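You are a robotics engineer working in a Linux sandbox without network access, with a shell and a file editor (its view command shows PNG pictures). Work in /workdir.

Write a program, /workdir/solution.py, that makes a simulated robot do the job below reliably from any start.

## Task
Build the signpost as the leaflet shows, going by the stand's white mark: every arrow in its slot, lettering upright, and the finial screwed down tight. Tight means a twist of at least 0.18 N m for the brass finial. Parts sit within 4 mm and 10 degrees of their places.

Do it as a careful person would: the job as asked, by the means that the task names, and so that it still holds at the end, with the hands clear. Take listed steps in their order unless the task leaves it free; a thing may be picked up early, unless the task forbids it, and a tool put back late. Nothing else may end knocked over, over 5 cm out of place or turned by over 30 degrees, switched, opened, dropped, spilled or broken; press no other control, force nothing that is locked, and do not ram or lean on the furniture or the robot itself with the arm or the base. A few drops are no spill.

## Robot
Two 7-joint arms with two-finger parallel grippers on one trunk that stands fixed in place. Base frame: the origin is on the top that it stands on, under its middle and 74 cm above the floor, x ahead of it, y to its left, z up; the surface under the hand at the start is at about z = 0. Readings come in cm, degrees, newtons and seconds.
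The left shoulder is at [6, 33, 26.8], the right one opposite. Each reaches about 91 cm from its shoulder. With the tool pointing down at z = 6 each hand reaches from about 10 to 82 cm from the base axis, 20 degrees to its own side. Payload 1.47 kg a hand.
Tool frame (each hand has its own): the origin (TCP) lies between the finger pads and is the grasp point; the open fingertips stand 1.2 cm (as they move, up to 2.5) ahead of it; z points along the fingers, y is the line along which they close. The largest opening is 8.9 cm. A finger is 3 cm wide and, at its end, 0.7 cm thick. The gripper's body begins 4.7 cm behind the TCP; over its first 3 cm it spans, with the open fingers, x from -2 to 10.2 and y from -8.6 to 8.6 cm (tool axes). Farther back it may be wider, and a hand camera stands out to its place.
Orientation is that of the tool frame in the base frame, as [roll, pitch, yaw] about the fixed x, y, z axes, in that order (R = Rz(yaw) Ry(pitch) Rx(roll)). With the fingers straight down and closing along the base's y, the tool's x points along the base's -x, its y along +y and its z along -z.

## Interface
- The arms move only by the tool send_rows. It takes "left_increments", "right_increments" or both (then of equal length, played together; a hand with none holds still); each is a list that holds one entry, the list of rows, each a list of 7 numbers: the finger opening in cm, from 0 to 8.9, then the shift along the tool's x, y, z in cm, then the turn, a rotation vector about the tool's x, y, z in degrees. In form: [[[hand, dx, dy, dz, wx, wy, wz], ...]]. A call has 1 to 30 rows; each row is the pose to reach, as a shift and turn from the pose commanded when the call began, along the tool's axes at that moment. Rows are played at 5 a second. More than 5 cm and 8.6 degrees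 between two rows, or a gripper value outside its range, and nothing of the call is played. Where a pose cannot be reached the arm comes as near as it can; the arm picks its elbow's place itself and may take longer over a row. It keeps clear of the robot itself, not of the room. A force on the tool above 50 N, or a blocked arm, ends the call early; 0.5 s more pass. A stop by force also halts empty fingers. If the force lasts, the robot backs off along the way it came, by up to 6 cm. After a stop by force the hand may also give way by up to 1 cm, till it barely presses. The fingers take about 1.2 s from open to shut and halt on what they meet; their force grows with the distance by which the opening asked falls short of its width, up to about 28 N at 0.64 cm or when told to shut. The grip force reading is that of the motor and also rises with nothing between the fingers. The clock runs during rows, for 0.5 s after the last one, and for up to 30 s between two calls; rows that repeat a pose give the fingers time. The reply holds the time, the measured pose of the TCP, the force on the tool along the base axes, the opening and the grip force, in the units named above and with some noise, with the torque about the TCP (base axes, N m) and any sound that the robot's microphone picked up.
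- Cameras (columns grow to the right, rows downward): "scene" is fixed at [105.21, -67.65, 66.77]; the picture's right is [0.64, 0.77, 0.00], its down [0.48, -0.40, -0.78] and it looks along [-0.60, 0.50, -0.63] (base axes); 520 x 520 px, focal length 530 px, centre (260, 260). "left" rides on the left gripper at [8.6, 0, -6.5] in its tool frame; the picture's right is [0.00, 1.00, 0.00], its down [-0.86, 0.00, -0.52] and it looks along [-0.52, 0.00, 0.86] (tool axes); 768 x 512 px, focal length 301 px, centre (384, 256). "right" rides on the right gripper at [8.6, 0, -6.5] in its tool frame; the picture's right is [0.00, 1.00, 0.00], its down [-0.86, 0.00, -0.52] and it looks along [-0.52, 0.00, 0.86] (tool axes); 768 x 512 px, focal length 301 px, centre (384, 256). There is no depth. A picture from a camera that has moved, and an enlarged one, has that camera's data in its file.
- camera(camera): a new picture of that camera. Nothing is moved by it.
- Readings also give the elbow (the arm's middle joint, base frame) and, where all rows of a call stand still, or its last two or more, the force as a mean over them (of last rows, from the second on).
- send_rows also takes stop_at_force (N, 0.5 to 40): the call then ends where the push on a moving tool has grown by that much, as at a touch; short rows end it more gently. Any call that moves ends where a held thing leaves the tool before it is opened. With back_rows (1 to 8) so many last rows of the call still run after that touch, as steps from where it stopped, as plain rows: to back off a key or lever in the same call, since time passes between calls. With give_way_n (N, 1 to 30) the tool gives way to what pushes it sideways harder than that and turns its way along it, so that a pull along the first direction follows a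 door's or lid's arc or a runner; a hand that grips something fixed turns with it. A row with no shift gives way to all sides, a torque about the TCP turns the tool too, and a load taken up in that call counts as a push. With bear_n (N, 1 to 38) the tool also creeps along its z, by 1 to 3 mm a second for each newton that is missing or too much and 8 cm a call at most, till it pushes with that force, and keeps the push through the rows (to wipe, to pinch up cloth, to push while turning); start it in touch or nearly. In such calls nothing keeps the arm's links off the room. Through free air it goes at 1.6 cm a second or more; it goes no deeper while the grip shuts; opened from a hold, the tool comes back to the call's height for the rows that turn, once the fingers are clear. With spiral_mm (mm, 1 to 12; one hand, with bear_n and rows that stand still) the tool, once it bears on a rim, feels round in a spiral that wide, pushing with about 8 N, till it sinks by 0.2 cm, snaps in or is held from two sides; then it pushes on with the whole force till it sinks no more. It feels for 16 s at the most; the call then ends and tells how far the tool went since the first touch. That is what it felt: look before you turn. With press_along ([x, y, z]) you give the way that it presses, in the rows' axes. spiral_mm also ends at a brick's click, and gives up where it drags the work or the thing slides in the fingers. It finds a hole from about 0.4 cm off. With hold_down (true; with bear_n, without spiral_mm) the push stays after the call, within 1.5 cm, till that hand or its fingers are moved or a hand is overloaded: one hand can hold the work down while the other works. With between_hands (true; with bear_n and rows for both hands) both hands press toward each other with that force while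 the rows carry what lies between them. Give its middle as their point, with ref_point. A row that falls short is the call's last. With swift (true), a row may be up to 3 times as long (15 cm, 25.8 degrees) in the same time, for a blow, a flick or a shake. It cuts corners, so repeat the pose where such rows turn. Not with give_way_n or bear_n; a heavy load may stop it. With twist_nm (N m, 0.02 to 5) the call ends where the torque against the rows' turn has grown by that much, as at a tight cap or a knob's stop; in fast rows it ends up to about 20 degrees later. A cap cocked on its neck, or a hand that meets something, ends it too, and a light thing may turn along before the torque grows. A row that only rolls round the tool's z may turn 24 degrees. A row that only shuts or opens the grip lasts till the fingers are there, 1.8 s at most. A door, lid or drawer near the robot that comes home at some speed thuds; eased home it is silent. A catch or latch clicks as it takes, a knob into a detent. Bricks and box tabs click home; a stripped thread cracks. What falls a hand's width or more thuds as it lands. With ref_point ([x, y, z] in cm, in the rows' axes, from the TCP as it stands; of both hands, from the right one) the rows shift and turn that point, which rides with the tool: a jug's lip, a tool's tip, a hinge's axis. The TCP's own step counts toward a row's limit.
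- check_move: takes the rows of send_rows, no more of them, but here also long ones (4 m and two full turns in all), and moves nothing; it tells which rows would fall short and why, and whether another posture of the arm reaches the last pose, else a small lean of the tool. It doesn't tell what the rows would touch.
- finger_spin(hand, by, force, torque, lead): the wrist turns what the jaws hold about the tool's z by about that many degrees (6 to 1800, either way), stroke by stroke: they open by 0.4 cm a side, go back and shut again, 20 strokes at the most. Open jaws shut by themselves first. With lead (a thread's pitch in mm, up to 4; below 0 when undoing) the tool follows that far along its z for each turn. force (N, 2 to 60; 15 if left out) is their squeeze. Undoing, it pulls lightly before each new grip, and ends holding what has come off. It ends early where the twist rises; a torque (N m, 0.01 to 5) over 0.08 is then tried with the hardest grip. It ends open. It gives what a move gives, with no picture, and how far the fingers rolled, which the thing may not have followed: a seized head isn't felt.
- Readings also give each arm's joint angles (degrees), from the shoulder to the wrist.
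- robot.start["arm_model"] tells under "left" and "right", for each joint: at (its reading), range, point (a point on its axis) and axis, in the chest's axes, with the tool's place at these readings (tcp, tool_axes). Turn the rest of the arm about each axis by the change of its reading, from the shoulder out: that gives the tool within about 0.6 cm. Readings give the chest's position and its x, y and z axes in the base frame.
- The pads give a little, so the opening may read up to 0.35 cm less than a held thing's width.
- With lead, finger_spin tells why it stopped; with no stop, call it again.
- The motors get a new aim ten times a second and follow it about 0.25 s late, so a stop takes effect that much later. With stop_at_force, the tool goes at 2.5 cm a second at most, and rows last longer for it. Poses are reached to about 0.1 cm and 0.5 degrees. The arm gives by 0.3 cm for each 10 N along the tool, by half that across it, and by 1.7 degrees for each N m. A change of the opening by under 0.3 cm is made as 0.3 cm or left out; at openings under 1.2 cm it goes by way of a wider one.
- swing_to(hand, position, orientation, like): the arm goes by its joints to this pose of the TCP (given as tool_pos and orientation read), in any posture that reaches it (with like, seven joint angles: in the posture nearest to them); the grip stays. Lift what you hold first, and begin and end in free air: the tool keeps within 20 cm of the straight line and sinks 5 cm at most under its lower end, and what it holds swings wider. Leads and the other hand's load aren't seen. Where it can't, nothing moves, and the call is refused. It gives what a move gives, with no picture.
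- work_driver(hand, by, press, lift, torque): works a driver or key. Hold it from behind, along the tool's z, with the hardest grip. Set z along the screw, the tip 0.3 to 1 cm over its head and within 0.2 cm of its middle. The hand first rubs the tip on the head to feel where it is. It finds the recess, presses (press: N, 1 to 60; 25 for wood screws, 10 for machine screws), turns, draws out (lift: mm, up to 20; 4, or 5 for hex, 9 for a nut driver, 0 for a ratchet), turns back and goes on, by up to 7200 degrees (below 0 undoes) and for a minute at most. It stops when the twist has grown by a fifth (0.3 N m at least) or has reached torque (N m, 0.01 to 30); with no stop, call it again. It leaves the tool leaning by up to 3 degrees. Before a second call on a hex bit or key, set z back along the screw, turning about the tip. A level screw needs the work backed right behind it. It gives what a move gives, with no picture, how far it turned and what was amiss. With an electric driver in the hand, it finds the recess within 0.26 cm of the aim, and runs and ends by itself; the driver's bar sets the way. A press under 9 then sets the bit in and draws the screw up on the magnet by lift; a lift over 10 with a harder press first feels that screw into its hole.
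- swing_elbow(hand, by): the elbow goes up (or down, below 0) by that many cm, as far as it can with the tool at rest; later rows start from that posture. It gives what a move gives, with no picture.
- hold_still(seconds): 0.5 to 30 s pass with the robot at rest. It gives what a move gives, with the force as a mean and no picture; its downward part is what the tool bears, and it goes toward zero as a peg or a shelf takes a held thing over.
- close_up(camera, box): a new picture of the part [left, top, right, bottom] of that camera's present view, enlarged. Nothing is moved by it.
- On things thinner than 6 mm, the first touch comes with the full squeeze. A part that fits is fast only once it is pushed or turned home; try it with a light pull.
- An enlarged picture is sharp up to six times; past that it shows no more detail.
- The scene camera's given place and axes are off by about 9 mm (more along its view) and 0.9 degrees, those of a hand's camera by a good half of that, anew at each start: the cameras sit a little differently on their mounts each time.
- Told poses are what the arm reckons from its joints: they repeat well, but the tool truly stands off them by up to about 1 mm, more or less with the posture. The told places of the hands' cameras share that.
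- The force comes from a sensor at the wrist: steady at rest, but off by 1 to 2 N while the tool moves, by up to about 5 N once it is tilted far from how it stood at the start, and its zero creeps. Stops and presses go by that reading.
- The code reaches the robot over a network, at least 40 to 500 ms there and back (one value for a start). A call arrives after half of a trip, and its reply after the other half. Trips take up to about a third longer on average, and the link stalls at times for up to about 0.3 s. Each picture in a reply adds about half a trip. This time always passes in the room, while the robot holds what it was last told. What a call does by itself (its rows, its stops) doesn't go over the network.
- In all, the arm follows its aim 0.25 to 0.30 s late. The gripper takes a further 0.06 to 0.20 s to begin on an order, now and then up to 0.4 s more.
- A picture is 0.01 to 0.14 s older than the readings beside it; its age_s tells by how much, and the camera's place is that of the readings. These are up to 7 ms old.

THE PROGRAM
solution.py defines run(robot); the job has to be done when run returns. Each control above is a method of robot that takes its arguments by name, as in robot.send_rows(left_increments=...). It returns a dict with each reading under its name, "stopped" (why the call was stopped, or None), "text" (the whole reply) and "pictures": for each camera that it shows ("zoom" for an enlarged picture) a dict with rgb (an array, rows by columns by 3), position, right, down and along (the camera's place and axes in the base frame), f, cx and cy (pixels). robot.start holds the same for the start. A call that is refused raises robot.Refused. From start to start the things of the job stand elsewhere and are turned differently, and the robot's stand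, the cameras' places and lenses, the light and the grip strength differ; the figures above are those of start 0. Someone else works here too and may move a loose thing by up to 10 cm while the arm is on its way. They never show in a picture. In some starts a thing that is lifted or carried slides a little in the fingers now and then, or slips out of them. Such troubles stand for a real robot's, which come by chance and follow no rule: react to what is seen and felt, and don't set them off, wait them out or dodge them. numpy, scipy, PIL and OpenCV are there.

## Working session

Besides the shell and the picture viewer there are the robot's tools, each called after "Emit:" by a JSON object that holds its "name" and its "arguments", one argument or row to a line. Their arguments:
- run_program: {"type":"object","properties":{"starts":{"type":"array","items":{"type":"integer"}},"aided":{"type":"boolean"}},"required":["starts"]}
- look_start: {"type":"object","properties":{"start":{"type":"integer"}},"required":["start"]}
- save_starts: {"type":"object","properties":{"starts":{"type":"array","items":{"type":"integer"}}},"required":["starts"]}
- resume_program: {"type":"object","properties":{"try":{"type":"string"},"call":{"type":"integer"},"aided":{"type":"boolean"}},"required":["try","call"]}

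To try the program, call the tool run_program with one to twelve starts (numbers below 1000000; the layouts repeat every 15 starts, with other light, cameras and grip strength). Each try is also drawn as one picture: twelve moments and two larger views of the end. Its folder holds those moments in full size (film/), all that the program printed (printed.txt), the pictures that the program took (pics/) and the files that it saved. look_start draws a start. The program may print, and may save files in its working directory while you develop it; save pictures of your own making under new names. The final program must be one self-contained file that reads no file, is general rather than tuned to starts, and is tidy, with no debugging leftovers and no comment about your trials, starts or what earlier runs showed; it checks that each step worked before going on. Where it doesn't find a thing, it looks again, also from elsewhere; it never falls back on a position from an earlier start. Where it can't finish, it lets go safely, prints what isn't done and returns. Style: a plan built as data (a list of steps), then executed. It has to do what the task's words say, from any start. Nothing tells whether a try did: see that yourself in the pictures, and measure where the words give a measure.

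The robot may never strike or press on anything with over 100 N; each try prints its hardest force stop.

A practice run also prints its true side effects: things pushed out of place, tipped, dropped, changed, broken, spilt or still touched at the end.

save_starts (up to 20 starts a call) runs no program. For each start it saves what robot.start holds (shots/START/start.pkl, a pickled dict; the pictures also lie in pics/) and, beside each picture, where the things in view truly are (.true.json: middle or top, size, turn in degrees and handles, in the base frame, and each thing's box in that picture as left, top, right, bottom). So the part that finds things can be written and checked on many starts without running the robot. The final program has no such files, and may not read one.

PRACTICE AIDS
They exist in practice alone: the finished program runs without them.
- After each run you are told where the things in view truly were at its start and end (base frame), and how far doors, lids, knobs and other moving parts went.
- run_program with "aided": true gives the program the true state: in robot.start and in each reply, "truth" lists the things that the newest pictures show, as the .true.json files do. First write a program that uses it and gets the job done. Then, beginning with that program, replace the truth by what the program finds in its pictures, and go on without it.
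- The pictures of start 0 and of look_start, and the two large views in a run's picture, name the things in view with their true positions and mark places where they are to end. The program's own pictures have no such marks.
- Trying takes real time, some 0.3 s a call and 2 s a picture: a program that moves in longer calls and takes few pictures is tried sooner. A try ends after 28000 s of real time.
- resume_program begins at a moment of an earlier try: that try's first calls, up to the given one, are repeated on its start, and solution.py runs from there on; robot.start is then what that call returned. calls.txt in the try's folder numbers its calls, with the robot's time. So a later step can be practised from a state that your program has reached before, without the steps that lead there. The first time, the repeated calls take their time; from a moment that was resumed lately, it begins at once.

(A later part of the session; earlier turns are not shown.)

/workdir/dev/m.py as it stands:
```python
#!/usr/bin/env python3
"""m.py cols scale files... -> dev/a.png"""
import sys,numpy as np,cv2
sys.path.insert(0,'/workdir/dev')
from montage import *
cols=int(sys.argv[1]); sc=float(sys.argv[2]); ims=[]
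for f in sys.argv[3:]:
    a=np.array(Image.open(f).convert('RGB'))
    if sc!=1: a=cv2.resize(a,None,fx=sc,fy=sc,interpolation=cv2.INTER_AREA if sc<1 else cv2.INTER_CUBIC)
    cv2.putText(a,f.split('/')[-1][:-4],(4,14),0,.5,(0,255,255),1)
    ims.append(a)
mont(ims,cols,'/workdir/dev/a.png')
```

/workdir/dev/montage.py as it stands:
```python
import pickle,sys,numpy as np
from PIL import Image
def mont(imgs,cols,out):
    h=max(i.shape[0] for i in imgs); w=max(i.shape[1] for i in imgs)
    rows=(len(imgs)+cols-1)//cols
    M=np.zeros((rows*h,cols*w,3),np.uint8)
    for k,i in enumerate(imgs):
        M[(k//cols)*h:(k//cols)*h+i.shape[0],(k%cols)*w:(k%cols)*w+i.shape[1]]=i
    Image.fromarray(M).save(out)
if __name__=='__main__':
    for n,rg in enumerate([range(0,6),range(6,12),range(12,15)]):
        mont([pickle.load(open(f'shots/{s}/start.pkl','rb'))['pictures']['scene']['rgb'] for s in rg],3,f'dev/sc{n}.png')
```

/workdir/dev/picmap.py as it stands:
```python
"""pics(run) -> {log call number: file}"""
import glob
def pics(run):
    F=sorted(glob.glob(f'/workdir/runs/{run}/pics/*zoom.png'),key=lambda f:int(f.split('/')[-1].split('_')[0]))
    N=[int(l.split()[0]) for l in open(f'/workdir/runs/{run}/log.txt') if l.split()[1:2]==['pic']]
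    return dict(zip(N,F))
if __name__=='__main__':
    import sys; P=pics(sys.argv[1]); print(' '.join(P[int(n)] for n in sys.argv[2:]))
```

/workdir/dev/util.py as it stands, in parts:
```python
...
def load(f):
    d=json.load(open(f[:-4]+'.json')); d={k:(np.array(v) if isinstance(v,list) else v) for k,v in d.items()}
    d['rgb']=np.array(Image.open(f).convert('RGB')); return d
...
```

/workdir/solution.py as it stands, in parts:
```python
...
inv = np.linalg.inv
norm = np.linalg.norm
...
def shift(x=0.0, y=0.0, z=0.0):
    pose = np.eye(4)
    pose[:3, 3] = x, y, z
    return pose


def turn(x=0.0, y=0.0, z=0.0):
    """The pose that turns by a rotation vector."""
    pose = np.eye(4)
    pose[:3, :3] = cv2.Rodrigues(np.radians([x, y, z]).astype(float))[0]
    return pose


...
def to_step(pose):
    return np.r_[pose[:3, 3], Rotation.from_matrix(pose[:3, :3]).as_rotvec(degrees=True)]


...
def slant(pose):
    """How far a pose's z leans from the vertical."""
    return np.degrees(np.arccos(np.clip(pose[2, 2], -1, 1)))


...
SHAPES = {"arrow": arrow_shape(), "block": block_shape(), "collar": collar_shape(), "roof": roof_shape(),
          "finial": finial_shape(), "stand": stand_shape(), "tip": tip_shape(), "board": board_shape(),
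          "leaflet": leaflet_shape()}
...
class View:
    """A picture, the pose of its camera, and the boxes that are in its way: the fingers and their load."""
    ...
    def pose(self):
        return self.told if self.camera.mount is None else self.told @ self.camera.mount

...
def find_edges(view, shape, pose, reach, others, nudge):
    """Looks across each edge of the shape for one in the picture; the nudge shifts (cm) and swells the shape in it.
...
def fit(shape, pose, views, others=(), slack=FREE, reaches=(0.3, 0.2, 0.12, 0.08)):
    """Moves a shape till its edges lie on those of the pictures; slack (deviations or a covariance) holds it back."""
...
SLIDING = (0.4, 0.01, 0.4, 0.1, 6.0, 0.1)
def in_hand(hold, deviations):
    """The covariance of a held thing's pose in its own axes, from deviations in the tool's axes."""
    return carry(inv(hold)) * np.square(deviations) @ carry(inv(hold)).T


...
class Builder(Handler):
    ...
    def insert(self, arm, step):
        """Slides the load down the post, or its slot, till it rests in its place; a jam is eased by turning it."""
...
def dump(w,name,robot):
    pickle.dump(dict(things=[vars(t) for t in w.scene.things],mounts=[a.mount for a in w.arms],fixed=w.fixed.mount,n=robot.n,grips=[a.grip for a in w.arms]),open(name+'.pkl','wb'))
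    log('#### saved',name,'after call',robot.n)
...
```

```bash
cd /workdir && grep -h -A0 "check_move" runs/029_start17/log.txt | cut -c1-400 | grep -i "short" | head -5; echo; grep -B4 "TROUBLE" runs/029_start15/log.txt | cut -c1-330 | head -30
```

```text
61 pic right None None
sight collar 0.92 93 [ 0.01 -0.09  0.    0.05 -0.07  0.48]
62 send_rows right {'stop_at_force': 7, 'rows': 2, 'last': [3.9, 3.04, -0.1, 3.97, -0.33, -0.07, -0.35]} -> [62.07, -22.56, 9.61] [-179.9, 37.5, -150.3] F [-2.1, 0.0, 0.0] T [-0.04, -0.25, -0.04] o 3.92 0.0 
63 send_rows right {'stop_at_force': 7, 'rows': 1, 'last': [3.9, 2.13, -0.0, 2.77, 0.0, 0.0, 0.0]} -> [62.14, -22.54, 8.0] [180.0, 37.4, -150.3] F [-1.9, 0.3, -0.2] T [-0.06, -0.24, -0.05] o 3.92 0.0 stopped in row 1 (right hand): the force on the tool changed by as much as was asked; the commanded pose now lies on the row's lin
TROUBLE collar at 5.4 cm the right arm was stopped: stopped in row 1 (right hand): the force on the tool changed by as much as was asked; the commanded pose now lies on the row's line, as far along as the tool got
--
221 swing_to right {'position': [22.7, 12.8, 31.7], 'orientation': [180.0, -30.0, -47.0], 'like': [82.0, 16.1, -0.1, 83.3, -23.2, 99.6, 128.8]} -> [22.72, 12.85, 31.76] [179.9, -30.0, -46.8] F [-0.4, 0.2, 0.1] T [0.0, -0.03, -0.02] o 8.85 0.1 
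222 pic right None None
223 send_rows right {'rows': 3, 'last': [2.1, 0.0, -0.0, 0.0, 0.0, 0.0, -0.0]} -> [22.76, 12.79, 31.74] [179.9, -29.9, -46.9] F [-0.7, 0.2, -0.1] T [-0.01, -0.07, 0.0] o 2.04 0.1 
224 check_move right {} -> None None F None T None o None None 
TROUBLE red arrow at 9.3 cm the right arm can't get to [23. 13.  5.]
--
226 swing_to right {'position': [23.6, 11.9, 31.7], 'orientation': [180.0, -37.5, -47.0], 'like': [83.7, 18.5, -0.4, 82.0, -28.4, 104.0, 129.4]} -> [23.65, 11.85, 31.71] [179.8, -37.4, -46.8] F [-0.9, 0.1, -0.3] T [-0.01, -0.08, 0.01] o 8.88 0.1 
227 pic right None None
228 send_rows right {'rows': 3, 'last': [2.1, 0.0, -0.0, 0.0, 0.0, -0.0, -0.0]} -> [23.65, 11.89, 31.74] [179.8, -37.4, -46.8] F [-1.2, 0.0, -0.1] T [0.02, -0.12, 0.04] o 2.07 0.0 
229 check_move right {} -> None None F None T None o None None 
TROUBLE red arrow at 9.3 cm the right arm can't get to [24. 12.  5.]
--
235 send_rows right {'stop_at_force': 7, 'rows': 6, 'last': [2.1, -6.99, -0.0, 16.9, 0.0, -0.0, -0.0]} -> [21.35, 14.23, 13.43] [179.9, -22.6, -46.8] F [-0.7, -0.2, 0.0] T [0.04, -0.09, 0.02] o 2.07 0.0 
236 pic right None None
sight red arrow 0.82 212 [-0.07  0.01 -0.02  0.01 -0.01 -0.17]
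237 send_rows right {'stop_at_force': 7, 'rows': 2, 'last': [2.1, -1.85, -0.0, 4.66, -0.07, -0.01, 0.16]} -> [21.35, 14.23, 13.45] [-180.0, -22.5, -46.8] F [-0.7, -0.1, -0.1] T [0.03, -0.09, 0.01] o 2.07 0.0 
TROUBLE red arrow at 9.3 cm the right arm was stopped: out of reach
```

```bash
cd /workdir && sed -n 438,475p runs/029_start21/log.txt | cut -c1-250
```

```text
hold orange arrow 1 0.83 97 [-0.02 -0.08 -0.03  0.15  0.02 -0.34] loose 0.83 [-0.02 -0.08 -0.03  0.15  0.02 -0.34]
   truth-load [-0.04  0.15  0.07] 1
294 swing_to right {'position': [34.7, -5.0, 32.6], 'orientation': [179.9, 0.1, 52.9], 'like': [44.4, -15.1, -0.0, 116.5, -0.1, 78.7, -8.5]} -> [34.67, -4.98, 32.67] [180.0, 0.1, 53.0] F [0.2, 0.1, -0.1] T [-0.03, 0.03, 0.0] o 1.2 19.5 
295 check_move right {} -> None None F None T None o None None 
296 pic right None None
hold orange arrow 1 0.85 97 [-0.02 -0.09 -0.03  0.07  0.01 -0.29] loose 0.85 [-0.02 -0.09 -0.03  0.07  0.01 -0.29]
   truth-load [-0.03 -0.   -0.04] 1
297 pic right None None
stand 0.83 181 [-0.05 -0.04 -0.   -0.   -0.01 -0.02]
298 send_rows right {'stop_at_force': 7, 'rows': 4, 'last': [0.0, -0.01, -0.07, 12.82, 0.07, 0.01, -0.03]} -> [34.65, -4.92, 19.82] [180.0, 0.1, 52.9] F [0.1, -0.2, 0.0] T [0.01, 0.02, 0.0] o 1.2 20.4 
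299 send_rows right {'rows': 3, 'last': [0.0, -0.55, -4.47, 0.0, 0.0, 0.0, -0.0]} -> [30.62, -2.71, 19.79] [180.0, 0.1, 52.9] F [-0.1, -0.1, 0.1] T [0.0, -0.01, 0.0] o 1.2 19.7 
300 pic right None None
hold orange arrow 1 0.9 97 [-0.02 -0.08 -0.03  0.03 -0.01 -0.23] loose 0.9 [-0.02 -0.08 -0.03  0.03 -0.01 -0.23]
   truth-load [-0.05  0.03 -0.05] 1
301 send_rows right {'rows': 4, 'last': [0.0, 1.1, 8.93, -0.0, -0.0, 0.0, 0.0]} -> [38.5, -7.24, 19.83] [-179.9, 0.1, 52.9] F [0.0, -0.1, -0.1] T [0.0, -0.01, 0.0] o 1.2 19.7 
302 pic right None None
hold orange arrow 1 0.88 97 [-0.02 -0.09 -0.03 -0.01  0.01 -0.27] loose 0.88 [-0.02 -0.09 -0.03 -0.01  0.01 -0.27]
   truth-load [ 0.03  0.07 -0.11] 1
303 send_rows right {'rows': 2, 'last': [0.0, -0.55, -4.47, 0.0, -0.0, 0.0, 0.0]} -> [34.5, -4.92, 19.81] [180.0, 0.0, 53.0] F [0.1, -0.3, -0.3] T [0.03, 0.02, 0.0] o 1.2 19.8 
socket 0.87 372 [-0.02  0.02 -0.02 -0.03  0.    0.06]
304 send_rows right {'stop_at_force': 7, 'rows': 1, 'last': [0.0, 0.08, 0.04, 0.22, 0.04, 0.16, -0.03]} -> [34.61, -4.87, 19.6] [180.0, 0.1, 52.9] F [0.0, -0.1, 0.1] T [0.01, 0.0, 0.0] o 1.2 19.6 
305 pic right None None
hold orange arrow 1 0.63 20 [-0.   -0.02  0.01  0.01  0.01 -0.23] loose 0.84 [  0.18  -0.01   1.02  -0.01 -11.     0.26]
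   truth-load [ 0.03  0.09 -0.05] 1
SLID
socket 0.87 468 [-0.03  0.02 -0.02 -0.03  0.    0.07]
306 send_rows right {'stop_at_force': 7, 'rows': 2, 'last': [0.0, -0.4, -0.08, -0.54, 0.04, 11.01, -0.53]} -> [34.38, -5.17, 20.17] [179.8, -10.9, 53.5] F [-0.3, -0.3, -0.1] T [0.03, -0.04, 0.0] o 1.2 20.4 
307 send_rows right {'stop_at_force': 3, 'rows': 20, 'last': [0.0, -0.39, 0.0, 1.96, 0.0, 0.0, 0.0]} -> [34.37, -5.16, 18.09] [179.8, -10.8, 53.5] F [-0.3, -0.2, 0.1] T [0.01, -0.04, 0.01] o 1.2 20.0 
308 send_rows right {'stop_at_force': 3, 'rows': 24, 'last': [0.0, -0.46, 0.0, 2.33, 0.0, 0.0, 0.0]} -> [34.37, -5.16, 17.81] [179.8, -10.8, 53.5] F [-0.7, -0.7, 0.7] T [0.03, -0.05, 0.0] o 1.2 19.9 stopped in row 6 (right hand): the force on the too
SEATED [-0.02  0.06  1.39  0.22 -0.34 -0.09] [-0.7 -0.7  0.7] [ 0.03 -0.05  0.  ]
309 pic right None None
hold orange arrow 1 0.68 52 [ 0.55 -0.12 -0.34  0.73  0.11 -0.78] loose 0.71 [ 0.86 -0.15 -0.44  0.36  0.5  -0.53]
   truth-load [0.01 0.25 0.71] 11
310 send_rows right {'rows': 1, 'last': [0.0, 0.04, -0.02, -0.03, -0.31, -0.54, -0.07]} -> [34.38, -5.15, 17.81] [179.8, -10.8, 53.5] F [-0.5, -0.5, 0.4] T [0.04, -0.05, 0.0] o 1.2 19.7 
311 send_rows right {'bear_n': 6, 'spiral_mm': 2.5, 'press_along': [-0.2, -0.0, 1.0], 'rows': 2, 'last': [0.0, 0.0, -0.0, 0.0, -0.0, -0.0, -0.0]} -> [34.25, -5.36, 16.88] [179.9, -11.6, 55.1] F [-0.5, -0.9, 4.9] T [0.12, -0.14, 0.0] o 1.2 19.6 
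FELT [-0.31 -0.04  0.89 -0.45  0.57  2.44] [-0.5 -0.9  4.9]
312 send_rows right {'stop_at_force': 3, 'rows': 16, 'last': [0.0, -0.32, -0.0, 1.56, -0.0, -0.0, -0.0]} -> [34.2, -5.38, 16.81] [179.8, -11.2, 54.3] F [-0.2, -0.2, 0.0] T [0.02, -0.03, 0.0] o 1.2 19.8 stopped in row 3 (right hand): the force on the 
SEATED [-0.25 -0.07  0.83 -0.35  0.17  1.62] [-0.2 -0.2  0. ] [ 0.02 -0.03  0.  ]
```

```bash
cd /workdir && grep -c SLID runs/029_start*/log.txt; grep -h -B2 SLID runs/029_start{15,17,18,19,20}/log.txt | cut -c1-200
```

```text
runs/029_start15/log.txt:3
runs/029_start17/log.txt:0
runs/029_start18/log.txt:1
runs/029_start19/log.txt:4
runs/029_start20/log.txt:2
runs/029_start21/log.txt:3
hold collar 1 0.72 52 [ 0.    0.   -0.04 -0.04  0.08  0.02] loose 0.88 [-0.13  0.   -0.06  0.17  3.03 -0.07]
   truth-load [-0.02 -0.02  0.06] 0
SLID
--
hold collar 2 0.68 151 [ 0.08  0.04 -0.07  0.2  -0.08 -0.11] loose 0.83 [ 0.17  0.02 -0.03  0.3  -3.16  0.1 ]
   truth-load [ 0.08 -0.04  0.01] 3
SLID
--
660 pic right None None
hold finial 1 0.73 84 [-0.01  0.04 -0.07 -0.03  0.02  0.33] loose 0.86 [-0.11  0.04 -0.09 -0.04  3.04  0.5 ]
SLID
--
hold block 1 0.67 160 [ 0.02  0.04  0.03  0.07 -0.03 -0.11] loose 0.86 [ 0.08  0.05  0.08  0.1  -4.4  -0.17]
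   truth-load [ 0.1  -0.09 -0.27] 4
SLID
--
hold collar 1 0.74 37 [ 0.01  0.07 -0.06  0.09  0.   -0.1 ] loose 0.89 [ 0.02  0.05 -0.03 -0.02 -4.07 -0.04]
   truth-load [-0.1   0.03  0.02] 1
SLID
--
hold blue arrow 1 0.74 62 [-0.01  0.07 -0.02  0.04 -0.03  0.06] loose 0.88 [-0.19  0.06  0.15  0.1  -1.02 -0.02]
   truth-load [-0.01 -0.03 -0.01] 0
SLID
--
hold orange arrow 1 0.73 59 [-0.01  0.01 -0.    0.04 -0.   -0.13] loose 0.89 [-0.21 -0.01  0.23  0.07 -0.44 -0.16]
   truth-load [-0.06  0.02 -0.02] 0
SLID
--
592 pic right None None
hold finial 1 0.6 57 [ 0.    0.06 -0.04  0.04  0.01  0.19] loose 0.77 [-0.09  0.06 -0.05 -0.05  2.29  0.01]
SLID
--
hold collar 1 0.75 59 [ 0.   -0.03 -0.07 -0.02 -0.01  0.02] loose 0.87 [-0.24 -0.01  0.13  0.06  3.01 -0.01]
   truth-load [-0.03  0.15 -0.05] 0
SLID
--
hold block 1 0.71 139 [ 0.   -0.1  -0.05  0.15  0.08 -0.07] loose 0.9 [-0.02 -0.11 -0.01 -0.03  1.23 -0.01]
   truth-load [ 0.03  0.18 -0.03] 0
SLID
```

```bash
cd /workdir && python3 dev/m.py 3 0.55 $(python3 dev/picmap.py 029_start21 296 300 302 305 309 313) && echo ok
```

```text
ok
```

View /workdir/dev/a.png

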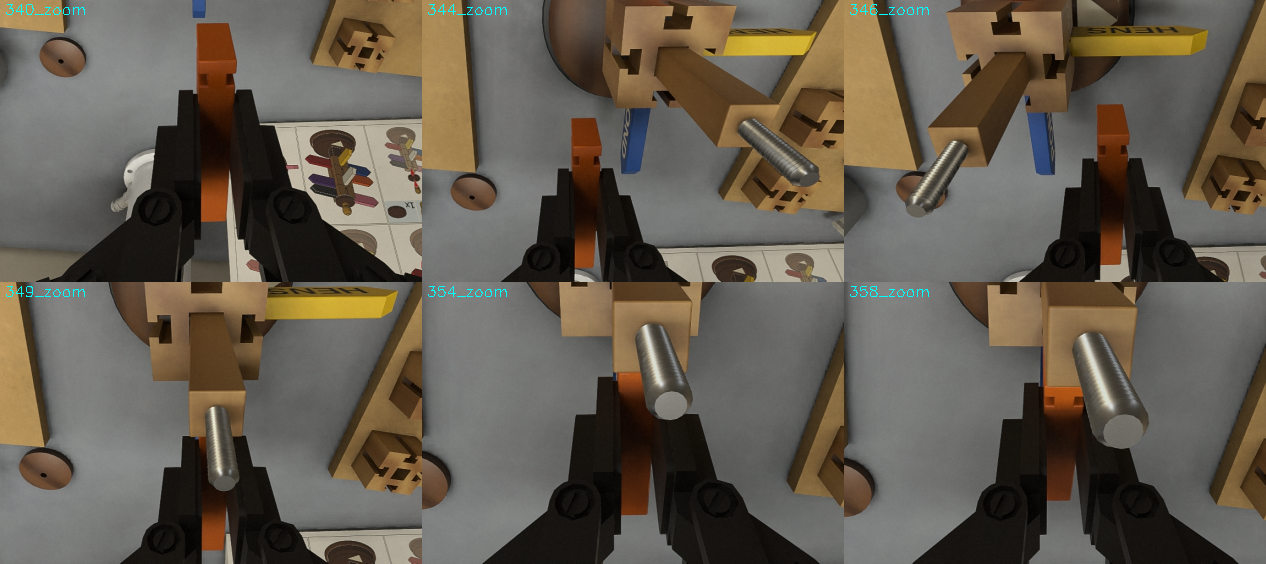

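```bash
cd /workdir && ls dev; grep -l holds.pkl dev/*.py; ls runs/*/holds.pkl; cat dev/util.py | head -40; python3 - <<'EOF'
import pickle
f=open('runs/029_start21/holds.pkl','rb'); d=pickle.load(f); print({k:(v if k in('n','kind','truth') else type(v)) for k,v in d.items()})
EOF
```

```text
a.png
b.png
ba.py
ba2.py
build.sh
c.png
cal.pkl
ctx.sh
det.sh
e1.py
e10.py
e11.py
e12.py
e2.py
e3.py
e4.py
e5.py
e6.py
e7.py
e8.py
e9.py
ed.py
ins.py
lg.sh
lib0.py
m.py
montage.py
mounts.pkl
ov.py
picmap.py
resume.txt
sc0.png
sc1.png
sc2.png
scenes
scn.py
spy.py
src
t_build.py
t_legs.py
t_pinch.py
t_plan.py
t_probe.py
t_side.py
t_survey.py
t_x.py
tscene.py
util.py
dev/spy.py
runs/025_start11/holds.pkl
runs/025_start3/holds.pkl
runs/025_start5/holds.pkl
runs/028_start2/holds.pkl
runs/028_start4/holds.pkl
runs/028_start5/holds.pkl
runs/028_start7/holds.pkl
runs/029_start15/holds.pkl
runs/029_start17/holds.pkl
runs/029_start18/holds.pkl
runs/029_start19/holds.pkl
runs/029_start20/holds.pkl
runs/029_start21/holds.pkl
import json,numpy as np,cv2,glob
from PIL import Image
def load(f):
    d=json.load(open(f[:-4]+'.json')); d={k:(np.array(v) if isinstance(v,list) else v) for k,v in d.items()}
    d['rgb']=np.array(Image.open(f).convert('RGB')); return d
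def proj(p,X):
    X=np.array(X,float)-p['position']; z=X@p['along']
    return np.stack([p['cx']+p['f']*(X@p['right'])/z,p['cy']+p['f']*(X@p['down'])/z],-1)
import sys,pickle,os
sys.path.insert(0,'/workdir')
from montage import mont
def draw(view,items,img=None,col=(0,255,255)):
    a=view.rgb.copy() if img is None else img
    for shape,pose in items:
        P,px,n,s=view.outline(shape,pose)
        for u in px: cv2.circle(a,(int(u[0]*16),int(u[1]*16)),14,col,-1,cv2.LINE_AA,4)
    return a
class FakeArm:
    mount=None
def truth(run):
    th={}
    for T in pickle.load(open(run+'/truth.pkl','rb')):
        for t in T: th[(t['name'],round(t['centre'][0]),round(t['centre'][1]))]=t
    return list(th.values())
RUNS=[f'runs/008_start{s}' for s in range(8)]+[f'runs/010_start{s}' for s in range(23,30)]
def survey_files(run):
    F=sorted(glob.glob(run+'/pics/*zoom.png')); return F[:4],F[-5:],(F[4] if len(F)>9 else None)
RUNS.append('runs/012_start32')
def survey_files(run):
    F=sorted(glob.glob(run+'/pics/*zoom.png'))
    if len(F)>=12: return F[:3]+F[4:7],F[7:12],F[3]
    return F[:4],F[-5:],(F[4] if len(F)>9 else None)

def close_files(run): return sorted(glob.glob(run+'/pics/*zoom.png'))[12:]

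def survey_files(run):
    F=sorted(glob.glob(run+'/pics/*zoom.png')); n=6 if int(run.split('/')[-1][:3])>13 else 5
    return F[:3]+F[4:7],F[7:7+n],F[3]
def close_files(run): return sorted(glob.glob(run+'/pics/*zoom.png'))[13:]
{'n': 65, 'kind': 'collar', 'pose': <class 'numpy.ndarray'>, 'taken': <class 'tuple'>, 'others': <class 'list'>, 'truth': [{'name': 'post collar', 'centre': [57.4, -17.3, 30.5], 'size': [3.0, 3.0, 4.0], 'yaw': -29.0, 'tilt': 0, 'foot_top_z': [28.5, 32.5]}], 'views': <class 'list'>}
```

```bash
cd /workdir && cat > dev/holds.py <<'EOF'
"""recorded holds: for rec in records(run): rec['views'] are Views"""
import sys; sys.path.insert(0,'/workdir/dev'); sys.path.insert(0,'/workdir')
from util import *
from picmap import pics
import solution
from solution import *
np.set_printoptions(suppress=True,linewidth=200,precision=2)
def records(run):
    P=pics(run); f=open(f'/workdir/runs/{run}/holds.pkl','rb')
    while True:
        try: d=pickle.load(f)
        except EOFError: return
        ns=sorted(n for n in P if n<=d['n'])[-len(d['views']):]; V=[]
        for n,m in zip(ns,d['views']):
            v=View(load(P[n]),FakeArm); v.told=m['pose']; v.blinds=m['blinds']; v.wobble=m['wobble']; v.file=P[n]
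            assert abs(v.f-m['f'])<1,(run,n)
            V.append(v)
        V[0].swell=0.03; d['views']=V; d['run']=run
        yield d
def terr(pose,d):
    if not d['truth']: return None
    t=d['truth'][0]; tl=slant(pose); tl=min(tl,180-tl)
    return norm(np.array(t['centre'])-pose[:3,3]), abs(min(t['tilt'],180-t['tilt'])-tl)
EOF
cat > dev/t_x.py <<'EOF'
from holds import *
from multiprocessing import Pool
def loose_score(shape,pose,views,others,tol):
    F=[find_edges(v,shape,pose,0.2,others,np.zeros(3)) for v in views]
    _,o,c,_=(np.concatenate(x) for x in zip(*F))
    return float(np.mean(c*np.exp(-0.5*(o/tol)**2))) if len(o) else 0
def one(run):
    out=[]
    for d in records(run):
        sh=SHAPES[d['kind']]; hold,doubt=d['taken']; views=d['views']; others=d['others']; A=d['pose']
        found=fit(sh,A@hold,views,others,doubt,(0.2,0.12,0.08,0.06))
        slack,reaches,slid=doubt+in_hand(hold,SLIDING),(0.4,0.25,0.15,0.1,0.06),found
        for x,z,tilt in itertools.product((0,-0.6,0.6),(0,0.5,-0.5,1.0),(0,-12,12)):
            start=A@shift(x,0,z+1)@turn(y=tilt)@shift(z=-1)@hold
            other=fit(sh,start,views,others,slack,reaches)
            slid=other if other.score>slid.score+0.02 else slid
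            if slid.score>0.68: break
        out.append(dict(run=run,n=d['n'],kind=d['kind'],nv=len(views),f=(found.score,found.count),s=(slid.score,slid.count),step=to_step(inv(A)@slid.pose@inv(found.pose)@A),ef=terr(found.pose,d),es=terr(slid.pose,d),e0=terr(A@hold,d)))
    return out
if __name__=='__main__':
    runs=[f'029_start{s}' for s in (15,17,18,19,20,21)]+['028_start2','028_start7','025_start11','025_start3']
    R=sum(Pool(2).map(one,runs,1),[]); pickle.dump(R,open('dev/hold_eval.pkl','wb'))
    print(len(R))
    for r in R:
        if r['s'][0]>r['f'][0]+0.08 and not(r['run']=='029_start21' and r['n']>305):
            print(r['run'][-7:],r['n'],r['kind'],r['nv'],np.array(r['f']),np.array(r['s']),'gain',round((r['s'][0]-r['f'][0])*r['s'][1]),r['step'][[0,2,4]],'err',np.array(r['ef']),np.array(r['es']))
EOF
cd dev && cd .. && time python3 dev/t_x.py
```

```text
489
start15 93 collar 1 [ 0.72 52.  ] [ 0.88 52.  ] gain 8 [-0.13 -0.01  2.95] err [0.03 0.08] [0.04 2.89]
start15 105 collar 2 [  0.68 151.  ] [  0.83 145.  ] gain 22 [ 0.09  0.04 -3.08] err [0.11 2.7 ] [0.05 0.04]
start15 499 arrow 1 [ 0.81 50.  ] [ 0.9 46. ] gain 4 [ 0.07 -0.05 -0.57] err [0.12 0.23] [0.1  0.56]
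start15 660 finial 1 [ 0.73 84.  ] [ 0.86 83.  ] gain 10 [-0.1  -0.02  3.03] err None None
start15 683 finial 1 [ 0.77 80.  ] [ 0.85 80.  ] gain 6 [ 0.08 -0.01 -2.38] err None None
start15 688 finial 1 [ 0.78 81.  ] [ 0.87 80.  ] gain 7 [ 0.11 -0.02 -2.82] err None None
start17 188 arrow 1 [ 0.83 51.  ] [ 0.94 45.  ] gain 5 [-0.16  0.15 -0.85] err [0.07 0.29] [0.23 0.6 ]
start18 256 block 1 [  0.67 160.  ] [  0.86 169.  ] gain 31 [ 0.06  0.05 -4.38] err [0.3  3.76] [0.12 0.51]
start19 86 collar 1 [ 0.74 37.  ] [ 0.89 47.  ] gain 7 [ 0.    0.02 -4.07] err [0.12 0.68] [0.22 2.94]
start19 156 arrow 1 [ 0.73 62.  ] [ 0.84 50.  ] gain 5 [-0.12  0.12 -0.89] err [0.12 0.15] [0.15 1.02]
start19 191 arrow 1 [ 0.74 62.  ] [ 0.88 49.  ] gain 7 [-0.17  0.17 -0.99] err [0.04 0.16] [0.24 1.03]
start19 289 arrow 1 [ 0.73 59.  ] [ 0.89 46.  ] gain 7 [-0.21  0.24 -0.44] err [0.05 0.3 ] [0.31 0.46]
start19 592 finial 1 [ 0.6 57. ] [ 0.77 51.  ] gain 9 [-0.09 -0.    2.28] err None None
start20 85 collar 1 [ 0.75 59.  ] [ 0.87 59.  ] gain 7 [-0.23  0.2   3.03] err [0.18 0.2 ] [0.13 3.11]
start20 400 block 1 [  0.71 139.  ] [  0.9 139. ] gain 26 [-0.02  0.04  1.15] err [0.15 0.17] [0.14 1.31]
start21 68 collar 1 [ 0.83 44.  ] [ 0.91 63.  ] gain 5 [ 0.03 -0.03 -2.8 ] err [0.15 0.1 ] [0.22 2.9 ]
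start21 305 arrow 1 [ 0.63 20.  ] [ 0.84 19.  ] gain 4 [  0.19   1.01 -11.01] err [0.12 0.6 ] [ 0.78 10.41]
_start2 112 arrow 1 [ 0.54 98.  ] [  0.83 102.  ] gain 30 [-0.13  0.17  3.1 ] err [0.21 0.67] [0.03 0.13]
_start7 82 arrow 1 [ 0.56 97.  ] [  0.67 103.  ] gain 12 [-0.3   0.51  0.71] err [0.16 5.95] [0.63 5.87]
_start7 87 arrow 1 [ 0.5 97. ] [  0.63 101.  ] gain 13 [-0.07  0.23  0.91] err [0.12 0.9 ] [0.25 0.56]
_start3 98 arrow 1 [ 0.62 94.  ] [ 0.72 94.  ] gain 10 [ 0.02  0.11 -1.46] err [0.11 0.36] [0.13 0.31]
real	0m12.726s
user	0m22.947s
sys	0m1.433s
```

```bash
cd /workdir && grep -E "^(====|sight|TROUBLE|grip)" runs/029_start15/log.txt | head -6 | cut -c1-150; echo; grep -E "^(====|sight|TROUBLE|grip)" runs/029_start20/log.txt | sed -n 4,12p | cut -c1-150; echo; awk '/==== purple/{f=1} f' runs/029_start18/log.txt | grep -v ' pic ' | grep -E "^(====|sight|TROUBLE|grip|hold|left|SURVEY)|left the tool" | head -24 | cut -c1-260; echo;  awk '/==== finial/{f=1} f' runs/029_start17/log.txt | grep -E "^(====|sight|TROUBLE|grip|hold|left|SURVEY)|REFUSED" | head -40 | cut -c1-300
```

```text
==== collar at 5.4 cm [ 62.45 -22.27   3.69] 5.157033154452391 ('right', False, False)
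sight collar 0.92 93 [ 0.01 -0.09  0.    0.05 -0.07  0.48]
TROUBLE collar at 5.4 cm the right arm was stopped: stopped in row 1 (right hand): the force on the tool changed by as much as was asked; the commande
==== collar at 5.4 cm [ 63.02 -19.26   3.68] 1.680103140518967 ('right', False, False)
sight collar 0.89 96 [-0.   -0.08  0.01  0.06 -0.09  0.3 ]
grip 3.0 3.0 22.6

==== block at 9.1 cm [ 55.79 -27.7    3.43] 1.741262911486482 ('right', False, False)
sight block 0.91 191 [-0.02  0.02 -0.01 -0.1  -0.01  0.03]
grip 0.0 5.0 22.5
TROUBLE block at 9.1 cm the fingers missed the block
==== block at 9.1 cm [ 61.34 -24.93   3.43] 2.025783669276213 ('right', False, False)
sight block 0.86 275 [-0.    0.04 -0.   -0.03 -0.03  0.01]
grip 5.0 5.0 27.1
==== yellow arrow at 9.3 cm [16.74  4.86  3.03] 3.4251338747855353 ('right', False, False)
sight yellow arrow 0.88 178 [-0.   -0.03 -0.04 -0.   -0.    0.12]

==== purple arrow at 16.1 cm [ 79.41 -32.04   0.6 ] 20.657809778861992 ('right', False, True)
sight purple arrow 0.81 274 [-0.   -0.   -0.02  0.06 -0.08 -0.06]
grip 2.59 2.6 27.6
hold purple arrow 1 0.84 106 [ 0.01  0.03  0.01  0.1   0.04 -0.19] loose 0.84 [ 0.01  0.03  0.01  0.1   0.04 -0.19]
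416 send_rows right {'stop_at_force': 7, 'rows': 8, 'last': [0.0, -3.12, -0.03, 23.09, -0.0, 0.0, -0.0]} -> [33.03, 5.62, 22.97] [179.9, -7.5, 120.0] F [-0.2, 0.3, -0.4] T [-0.04, -0.01, 0.0] o 0.0 13.1 stopped in row 3 (right hand): the held thing left the to
TROUBLE purple arrow at 16.1 cm the right arm was stopped: stopped in row 3 (right hand): the held thing left the tool; the commanded pose is now the measured one
SURVEY lacks {} mirages []
==== purple arrow at 16.1 cm [31.73  8.67  2.3 ] 12.498376863610986 ('right', False, True)
TROUBLE purple arrow at 16.1 cm the right arm can't get to [32.  8.  5.]
==== purple arrow at 16.1 cm [31.73  8.67  2.3 ] 12.569262869160719 ('right', False, True)
TROUBLE purple arrow at 16.1 cm the right arm can't get to [32.  7.  4.]
==== purple arrow at 16.1 cm [31.73  8.67  2.3 ] 12.917021853868047 ('right', False, True)
sight purple arrow 0.86 266 [-0.02 -0.01 -0.02  0.03 -0.04 -0.03]
grip 2.59 2.6 28.3
hold purple arrow 1 0.79 104 [-0.    0.11 -0.02  0.   -0.04  0.19] loose 0.79 [-0.    0.11 -0.02  0.   -0.04  0.19]
hold purple arrow 1 0.82 104 [-0.    0.11 -0.03  0.02 -0.04  0.21] loose 0.82 [-0.    0.11 -0.03  0.02 -0.04  0.21]
left purple arrow 0.88 117 [-0.04 -0.04 -0.    0.3  -0.12  0.2 ]
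==== purple arrow at 16.1 cm [ 57.36 -40.84   6.43] 2.8880048110005117 ('right', False, False)
sight purple arrow 0.87 161 [ 0.02  0.02 -0.04 -0.11  0.03  0.08]
grip 1.2 1.2 27.9
hold purple arrow 1 0.83 60 [ 0.    0.   -0.01  0.42  0.   -0.04] loose 0.83 [ 0.    0.   -0.01  0.42  0.   -0.04]
hold purple arrow 1 0.89 65 [ 0.    0.03 -0.01  0.9   0.   -0.11] loose 0.89 [ 0.    0.03 -0.01  0.9   0.   -0.11]
hold purple arrow 2 0.87 90 [-0.    0.03 -0.    1.03  0.04 -0.09] loose 0.87 [-0.    0.03 -0.    1.03  0.04 -0.09]
hold purple arrow 2 0.82 138 [ 0.    0.04  0.    0.79  0.05 -0.28] loose 0.82 [ 0.    0.04  0.    0.79  0.05 -0.28]

==== finial at 24.0 cm [4.22 6.29 1.25] 21.498273732073987 ('right', True, True)
sight finial 0.73 156 [-0.02  0.03  0.03 -0.2  -0.03 -0.01]
SURVEY lacks {} mirages []
==== finial at 24.0 cm [0.35 8.77 1.29] 10.159889111918211 ('left', False, True)
TROUBLE finial at 24.0 cm the left arm can't get over [-1.  9.  3.]
==== finial at 24.0 cm [0.35 8.77 1.29] 8.399628311010174 ('left', False, True)
TROUBLE finial at 24.0 cm the left arm can't get over [-1.  9.  3.]
==== finial at 24.0 cm [0.35 8.77 1.29] 8.399663064690536 ('left', False, True)
TROUBLE finial at 24.0 cm the left arm can't get over [-1.  9.  3.]
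==== finial at 24.0 cm [0.35 8.77 1.29] 10.715150281340573 ('left', False, True)
TROUBLE finial at 24.0 cm the left arm can't get over [-1.  9.  3.]
==== finial at 24.0 cm [0.35 8.77 1.29] 10.799011341766542 ('left', False, True)
TROUBLE finial at 24.0 cm the left arm can't get over [-1.  9.  3.]
==== finial at 24.0 cm [0.35 8.77 1.29] 15.232139119682014 ('right', False, True)
sight finial 0.72 154 [-0.01  0.03 -0.01 -1.45  3.48  0.23]
grip 3.36 3.34 28.6
hold finial 1 0.7 73 [-0.    0.02  0.    0.29  0.   -0.23] loose 0.7 [-0.    0.02  0.    0.29  0.   -0.23]
hold finial 1 0.64 73 [-0.    0.03  0.01  0.2   0.   -0.11] loose 0.64 [-0.    0.03  0.01  0.2   0.   -0.11]
left finial 0.67 76 [ 0.11 -0.28 -0.16  0.93 -0.04 14.77]
==== finial at 24.0 cm [25.21 11.41  2.98] 5.322885980902053 ('right', False, True)
sight finial 0.78 167 [ 0.01  0.01 -0.03  1.15 -0.   -0.02]
grip 2.67 2.64 27.6
hold finial 1 0.79 82 [-0.05 -0.01 -0.04  0.03 -0.05 -0.01] loose 0.87 [ 0.01 -0.01 -0.05 -0.08 -2.48  0.05]
730 swing_to right {'position': [23.8, 11.3, 31.7], 'orientation': [-179.8, 30.1, 165.0], 'like': [81.3, 0.3, 0.9, 105.8, -30.3, 79.8, -75.7]} REFUSED it found no way there; nothing moved
hold finial 1 0.8 82 [-0.04 -0.01 -0.03  0.01 -0.02 -0.  ] loose 0.86 [ 0.06 -0.01 -0.09 -0.18 -3.12  0.11]
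left finial 0.78 86 [ 0.08 -0.01 -0.02 -0.12  0.02  0.  ]
==== finial at 24.0 cm [25.4  10.88  3.36] 0.01454011619773888 ('right', False, False)
sight finial 0.74 128 [-0.04  0.04 -0.02 -0.07 -0.01  0.03]
grip 2.64 2.64 28.1
hold finial 1 0.83 79 [-0.   -0.05 -0.01 -0.03 -0.    0.01] loose 0.83 [-0.   -0.05 -0.01 -0.03 -0.    0.01]
hold finial 1 0.84 79 [-0.   -0.05 -0.02 -0.04 -0.    0.01] loose 0.84 [-0.   -0.05 -0.02 -0.04 -0.    0.01]
hold finial 1 0.84 79 [-0.   -0.05 -0.02 -0.04  0.01  0.  ] loose 0.84 [-0.   -0.05 -0.02 -0.04  0.01  0.  ]
hold finial 1 0.85 79 [-0.   -0.05 -0.02  0.01 -0.01  0.  ] loose 0.85 [-0.   -0.05 -0.02  0.01 -0.01  0.  ]
hold finial 1 0.82 79 [-0.   -0.05 -0.02 -0.04  0.    0.01] loose 0.82 [-0.   -0.05 -0.02 -0.04  0.    0.01]
left finial 0.77 73 [-0.   -0.21  0.35  0.99  0.89  0.  ]
```

```bash
cd /workdir && cat dev/ins.py; python3 dev/ins.py 029_start15 029_start17 029_start19 2>&1 | cut -c1-200 | head -70
```

```text
import sys,re
for r in sys.argv[1:]:
    print('#',r); out=''
    for l in open(f'/workdir/runs/{r}/log.txt'):
        v=[float(x) for x in re.findall(r'-?\d+\.?\d*(?:e-?\d+)?',l.split('[',1)[1])] if '[' in l and not l[0].isdigit() and not l.startswith((' ','SURVEY','TROUBLE','Trace')) else []
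        if l.startswith('===='): print(out); out=l.split()[1][:6]+':'
        elif l.startswith('SLID'): out+=' SLID'
        elif l.startswith('RIM'): out+=f' R{v[2]:.2f}'
        elif l.startswith('FELT'): out+=f' F({v[0]:.2f},{v[1]:.2f},{v[2]:.1f})'
        elif l.startswith('SEATED'): out+=f' S{v[2]:.2f}'
        elif l.startswith('left'): out+=f' L({v[0]:.2f},{v[1]:.2f},{v[2]:.2f},p{v[4]:.1f},y{v[5]:.1f})'
        elif l.startswith('accept'): out+=' A'+'/'.join(l.split()[2:])
        elif l.startswith('TROUBLE'): out+=' !'+l.split(' cm ')[1].strip()[:45]
    print(out)
# 029_start15

collar: !the right arm was stopped: stopped in row 1 (
collar: SLID SLID S-0.01 L(0.11,0.01,-0.08,p-0.6,y0.4) A0.14/0.8
block: R-0.73 F(-0.04,0.08,7.0) S0.01 L(-0.02,-0.06,-0.01,p-0.0,y-0.2) A0.05/0.1
yellow: R-0.14 F(0.00,-0.05,-0.1) S-0.13 L(0.01,0.06,-0.15,p0.6,y1.5) A0.27/1.6
blue: S-0.03 L(-0.02,0.01,0.00,p0.3,y-0.0) A0.03/0.4
red: !the right arm can't get to [23. 13.  5.]
red: !the right arm can't get to [24. 12.  5.]
red: !the right arm was stopped: out of reach
red: R-0.01 F(0.09,-0.02,-0.1) S-0.10 L(-0.03,-0.02,0.06,p-0.7,y-0.1) A0.11/0.5
block: R-0.29 F(-0.04,0.04,2.0) S0.01 L(-0.00,-0.09,0.01,p0.2,y-0.2) A0.06/0.4
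orange: S-0.08 L(-0.05,-0.00,-0.04,p-0.1,y0.1) A0.12/0.1
green: R-0.08 F(-0.01,0.08,-0.2) S-0.18 L(-0.04,-0.00,-0.01,p-0.9,y0.0) A0.19/0.6
block: R-0.30 F(-0.04,0.01,-0.0) S-0.02 L(0.06,-0.04,0.06,p-0.1,y0.1) A0.03/0.1
white: R-0.18 F(0.19,0.12,-0.1) S-0.14 L(-0.01,-0.07,-0.14,p-2.0,y-0.0) A0.29/0.9
purple: L(-0.02,-0.06,-0.06,p0.2,y-0.3)
purple: R-0.10 F(0.07,-0.07,-0.2) S-0.16 L(-0.07,-0.02,-0.05,p-1.2,y0.3) A0.23/0.8
block: R-0.26 F(0.04,-0.00,-0.0) S-0.01 L(-0.02,-0.02,0.02,p0.1,y0.0) A0.05/0.1
pink: S-0.07 L(0.08,0.02,-0.22,p-0.4,y0.2) A0.31/0.8
black: R-0.05 F(0.15,-0.01,-0.1) S-0.12 L(-0.07,-0.06,-0.12,p-1.0,y0.3) A0.23/1.0
roof: S-0.02 L(0.06,0.01,0.02,p-0.1,y0.0) A0.09/0.5
finial: SLID L(0.09,-0.02,-0.13,p-0.0,y0.1)
finial: L(0.09,-0.08,-0.06,p-0.1,y-0.0)
finial: R-0.16 L(-0.10,-0.00,0.37,p-2.2,y-0.0) A0.29/7.6
# 029_start17

collar: R-0.28 F(0.05,-0.02,9.7) S0.33 F(-0.06,-0.02,-0.0) S-0.00 L(0.04,-0.00,-0.02,p0.0,y-0.3) A0.05/1.0
block: R-0.33 F(0.01,-0.02,5.1) S0.02 L(-0.04,0.06,0.00,p-0.1,y0.0) A0.08/0.1
yellow: S-0.05 L(0.03,0.07,-0.13,p0.3,y0.2) A0.18/0.4
blue: R-0.09 F(0.05,0.05,-0.2) S-0.16 L(-0.04,-0.05,0.04,p-1.2,y-1.3) A0.1/0.2
red: !the right arm can't get to [23. 13.  5.]
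red: !the right arm can't get to [24. 12.  5.]
red: !the right arm can't get to [22. 14.  5.]
red: S-0.01 L(0.02,-0.04,-0.02,p0.0,y-0.1) A0.07/0.1
block: R-0.32 F(0.03,0.03,1.7) S0.01 L(-0.06,-0.04,-0.02,p-0.1,y0.0) A0.06/0.2
orange: R-0.08 F(0.12,-0.10,-0.1) S-0.14 L(-0.07,0.01,-0.03,p-1.1,y-0.1) A0.13/0.9
green: S-0.08 L(-0.02,-0.08,-0.21,p-1.7,y-0.3) A0.29/2.1
block: R-0.31 F(-0.01,-0.00,-0.0) S-0.00 L(0.06,-0.01,0.07,p0.5,y0.1) A0.05/0.8
white:
white: L(-0.08,-0.06,0.03,p-0.1,y-0.2)
white: R-0.28 F(0.20,-0.24,-0.2) S-0.16 L(-0.01,0.01,-0.05,p-0.2,y-0.5) A0.33/3.2
purple: S0.02 L(0.05,-0.01,-0.08,p-0.2,y-0.0) A0.28/2.7
block: S-0.07 L(-0.04,0.03,0.03,p0.1,y0.1) A0.04/0.1
pink: R-0.10 F(0.06,0.01,-0.1) S-0.13 L(0.02,0.02,-0.06,p-0.4,y-0.1) A0.2/0.9
black: S-0.05 L(0.09,0.04,-0.30,p-1.8,y-0.3) A0.38/1.6
roof: S0.01 L(-0.01,-0.05,-0.02,p0.1,y0.0) A0.07/0.2
finial:
finial: !the left arm can't get over [-1.  9.  3.]
finial: !the left arm can't get over [-1.  9.  3.]
finial: !the left arm can't get over [-1.  9.  3.]
finial: !the left arm can't get over [-1.  9.  3.]
finial: !the left arm can't get over [-1.  9.  3.]
finial: L(0.11,-0.28,-0.16,p-0.0,y14.8)
finial: L(0.08,-0.01,-0.02,p0.0,y0.0)
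finial: R-0.08 L(-0.00,-0.21,0.35,p0.9,y0.0) A0.39/4.2 A0.1/1.1
# 029_start19

collar: SLID R0.16 F(0.02,0.19,14.6) S0.14 L(-0.01,-0.16,-0.16,p-0.6,y-0.1) A0.09/1.0
block: S0.04 L(0.01,-0.08,0.01,p0.0,y0.3) A0.05/0.5
yellow: R-0.14 F(0.11,-0.03,-0.1) S-0.15 L(-0.09,-0.05,-0.07,p0.0,y0.2) A0.2/1.2
blue: SLID S-0.18 L(-0.04,-0.03,0.06,p-0.1,y-0.0) A0.1/0.5
red: R-0.02 F(0.05,-0.01,-0.1) S-0.11 L(0.00,0.00,0.10,p-1.1,y0.3) A0.09/0.8
block: S0.06 L(0.02,0.02,-0.05,p-0.0,y-0.1) A0.04/0.3
orange: SLID R-0.23 F(0.03,0.23,-0.2) S-0.22 L(-0.02,-0.25,0.00,p0.1,y-3.3) A0.28/1.2
green: S-0.04 L(-0.01,-0.04,-0.09,p-0.2,y-0.4) A0.2/1.2
block: R-0.30 F(0.08,0.11,0.1) S0.05 L(-0.05,-0.06,0.00,p0.0,y-0.1) A0.06/0.5
white: R-0.12 F(0.08,-0.26,-0.1) S-0.14 L(0.03,-0.12,-0.17,p-1.4,y-0.8) A0.41/2.6 A0.33/2.6
purple: S-0.02 L(0.04,0.03,-0.02,p-0.2,y0.1) A0.21/2.2
block: S0.03 L(0.02,0.05,0.01,p-0.2,y0.1) A0.09/0.2
```

```bash
cd /workdir && for s in 15 17 18 19 20; do echo == $s; grep -E "^(TURNED|PULLED|SPUN|TWISTS)" runs/029_start$s/log.txt | cut -c1-220; grep accept runs/029_start$s/log.txt | awk '{printf "%s/%s/%s ",$2,$3,$4} END {print ""}'; done
```

```text
== 15
TURNED 167.5 [  -0.09    0.05    0.51   -0.39    0.35 -167.29] [ 2.8  1.3 -0.8]
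PULLED [  -0.08    0.06    0.51   -0.52    0.41 -167.29] [ 0.9  0.2 -0.5]
SPUN None 24.296110797741985 [ 0.   0.  -0.2]
SPUN None 24.105789999134934 [ 0.   0.1 -0.2]
SPUN the twist at the wrist rose to the torque asked for 23.97575183984227 [-0.1  0.1  0.1]
TWISTS [0.29 0.25 0.29 0.31]
0.86/0.14/0.8 0.9/0.05/0.1 0.92/0.27/1.6 0.91/0.03/0.4 0.91/0.11/0.5 0.89/0.06/0.4 0.94/0.12/0.1 0.89/0.19/0.6 0.93/0.03/0.1 0.86/0.29/0.9 0.84/0.23/0.8 0.9/0.05/0.1 0.9/0.31/0.8 0.9/0.23/1.0 0.82/0.09/0.5 0.75/0.29/7.6 
== 17
TURNED 260 [-0.01  0.    0.54 -0.06  0.01 99.8 ] [ 0.3  0.5 -1.5]
PULLED [-0.01  0.    0.54 -0.06  0.01 99.9 ] [-0.1  0.4 -1.9]
SPUN None 24.29686912457891 [-0.1  0.7 -1.5]
SPUN None 24.016872517409677 [ 0.   0.8 -1.4]
SPUN the twist at the wrist rose to the torque asked for 24.016995315260893 [-0.2  0.5 -1.4]
TWISTS [0.3  0.32]
0.89/0.05/1.0 0.93/0.08/0.1 0.94/0.18/0.4 0.91/0.1/0.2 0.91/0.07/0.1 0.9/0.06/0.2 0.95/0.13/0.9 0.82/0.29/2.1 0.92/0.05/0.8 0.95/0.33/3.2 0.87/0.28/2.7 0.92/0.04/0.1 0.88/0.2/0.9 0.8/0.38/1.6 0.9/0.07/0.2 0.77/0.39/4.2 0.81/0.1/1.1 
== 18
TURNED 260 [ -0.02  -0.08   0.51  -0.22  -0.22 100.15] [-2.4 -0.8  1. ]
PULLED [ -0.03  -0.08   0.51  -0.29  -0.13 100.15] [-1.2  0.2 -1.1]
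SPUN None 24.27597240101125 [-0.2  0.3  0. ]
SPUN None 24.00587039831552 [0.1 0.6 0.1]
SPUN the twist at the wrist rose to the torque asked for 23.92565258782743 [-0.2  0.5  0.1]
TWISTS [0.33 0.35]
0.87/0.14/0.1 0.87/0.06/0.2 0.91/0.15/1.0 0.93/0.1/0.4 0.86/0.27/1.0 0.9/0.11/0.2 0.93/0.15/0.3 0.84/0.15/0.7 0.82/0.06/1.0 0.91/0.31/1.5 0.23/0.42/3.6 0.82/0.18/1.8 0.91/0.05/0.1 0.92/0.22/0.7 0.89/0.2/1.0 0.83/0.06/0.2 0.73/0.27/6.1 
== 19
TURNED 260 [  0.06  -0.     0.52  -0.11   0.13 100.19] [-0.4 -1.3  1.9]
PULLED [  0.06  -0.     0.52  -0.11   0.13 100.19] [ 0.1 -0.8 -0.6]
SPUN None 24.241305607148746 [ 0.2 -0.8 -0.3]
SPUN None 24.05074432243957 [ 0.1 -0.3 -0.6]
SPUN the twist at the wrist rose to the torque asked for 24.051937062056723 [-0.2 -0.5 -0.4]
TWISTS [0.35 0.3 ]
0.87/0.09/1.0 0.86/0.05/0.5 0.91/0.2/1.2 0.94/0.1/0.5 0.89/0.09/0.8 0.85/0.04/0.3 0.93/0.28/1.2 0.83/0.2/1.2 0.83/0.06/0.5 0.89/0.41/2.6 0.89/0.33/2.6 0.87/0.21/2.2 0.89/0.09/0.2 0.85/0.23/0.7 0.9/0.27/1.7 0.77/0.05/0.3 0.69/0.07/6.0 
== 20
TURNED 219.7 [ -0.05  -0.13   0.36  -0.04   0.24 139.97] [ 2.1  1.8 -1. ]
PULLED [ -0.05  -0.13   0.36   0.02   0.41 139.96] [ 0.9  1.  -0.6]
SPUN None 24.26042526986399 [-0.1 -0.7  0. ]
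SPUN None 23.960687334969123 [ 0.  -0.3 -0.2]
SPUN the twist at the wrist rose to the torque asked for 23.921145437054978 [-0.1 -0.7 -0.2]
TWISTS [0.37 0.35]
0.84/0.11/1.3 0.93/0.05/0.1 0.95/0.3/1.6 0.91/0.22/1.5 0.92/0.17/0.7 0.9/0.02/0.2 0.9/0.25/0.6 0.88/0.31/1.2 0.84/0.12/0.4 0.88/0.33/1.8 0.83/0.39/1.1 0.84/0.17/1.2 0.84/0.02/0.2 0.82/0.2/2.4 0.89/0.3/0.7 0.87/0.06/0.2 0.72/0.18/3.3 
```

```bash
cd /workdir && grep -m3 -n "check_move" runs/029_start17/calls.txt | cut -c1-300; grep -n "fall short" -r runs/029_start17/ | head -3 | cut -c1-300; for s in 15 17 18 20; do grep -B5 "can't get to" runs/029_start$s/log.txt | grep swing_to | sed -E "s/.*position': (\[[^]]*\]).*orientation': (\[[^]]*\]).*like': (\[[^]]*\]).*/\1 \2 \3/"; done
```

```text
66:66 163.2 s check_move
75:75 189.3 s check_move
107:107 265.1 s check_move
runs/029_start17/solution.py:472:        return f"{self.name} hand would fall short" not in reply["text"]
[22.7, 12.8, 31.7] [180.0, -30.0, -47.0] [82.0, 16.1, -0.1, 83.3, -23.2, 99.6, 128.8]
[23.6, 11.9, 31.7] [180.0, -37.5, -47.0] [83.7, 18.5, -0.4, 82.0, -28.4, 104.0, 129.4]
[42.5, -19.7, 43.9] [177.3, 2.9, -23.1] [20.0, -10.0, 0.0, 92.0, 0.0, 102.0, 43.1]
[23.0, 12.9, 31.7] [-180.0, -29.9, -45.0] [81.9, 15.5, -0.1, 84.3, -23.8, 98.4, 127.1]
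[23.9, 12.0, 31.7] [-180.0, -37.4, -45.0] [83.6, 17.8, -0.3, 83.2, -29.2, 102.6, 127.9]
[21.6, 14.3, 31.7] [-180.0, -22.4, -45.0] [80.7, 14.1, 0.0, 84.9, -18.1, 94.3, 126.5]
[25.6, 10.9, 31.7] [-179.9, -37.5, -71.8] [77.3, 28.8, -0.7, 65.6, -20.7, 117.1, 144.1]
[25.0, 12.8, 31.7] [-179.9, -30.0, -71.8] [76.5, 26.7, -0.6, 66.9, -16.5, 111.5, 145.0]
[32.1, 7.8, 31.4] [-180.0, -60.0, -67.1] [77.7, 38.9, -2.5, 60.9, -39.2, 126.4, 132.0]
[32.3, 7.2, 31.2] [-180.0, -67.5, -67.1] [78.7, 42.1, -2.6, 60.3, -44.1, 130.0, 130.7]
[24.2, 12.1, 31.7] [180.0, -37.5, -45.6] [83.3, 18.6, -0.4, 82.2, -29.1, 103.0, 127.9]
[22.8, 13.6, 31.7] [180.0, -30.0, -45.6] [82.3, 17.3, -0.3, 81.8, -23.5, 99.5, 127.6]
```

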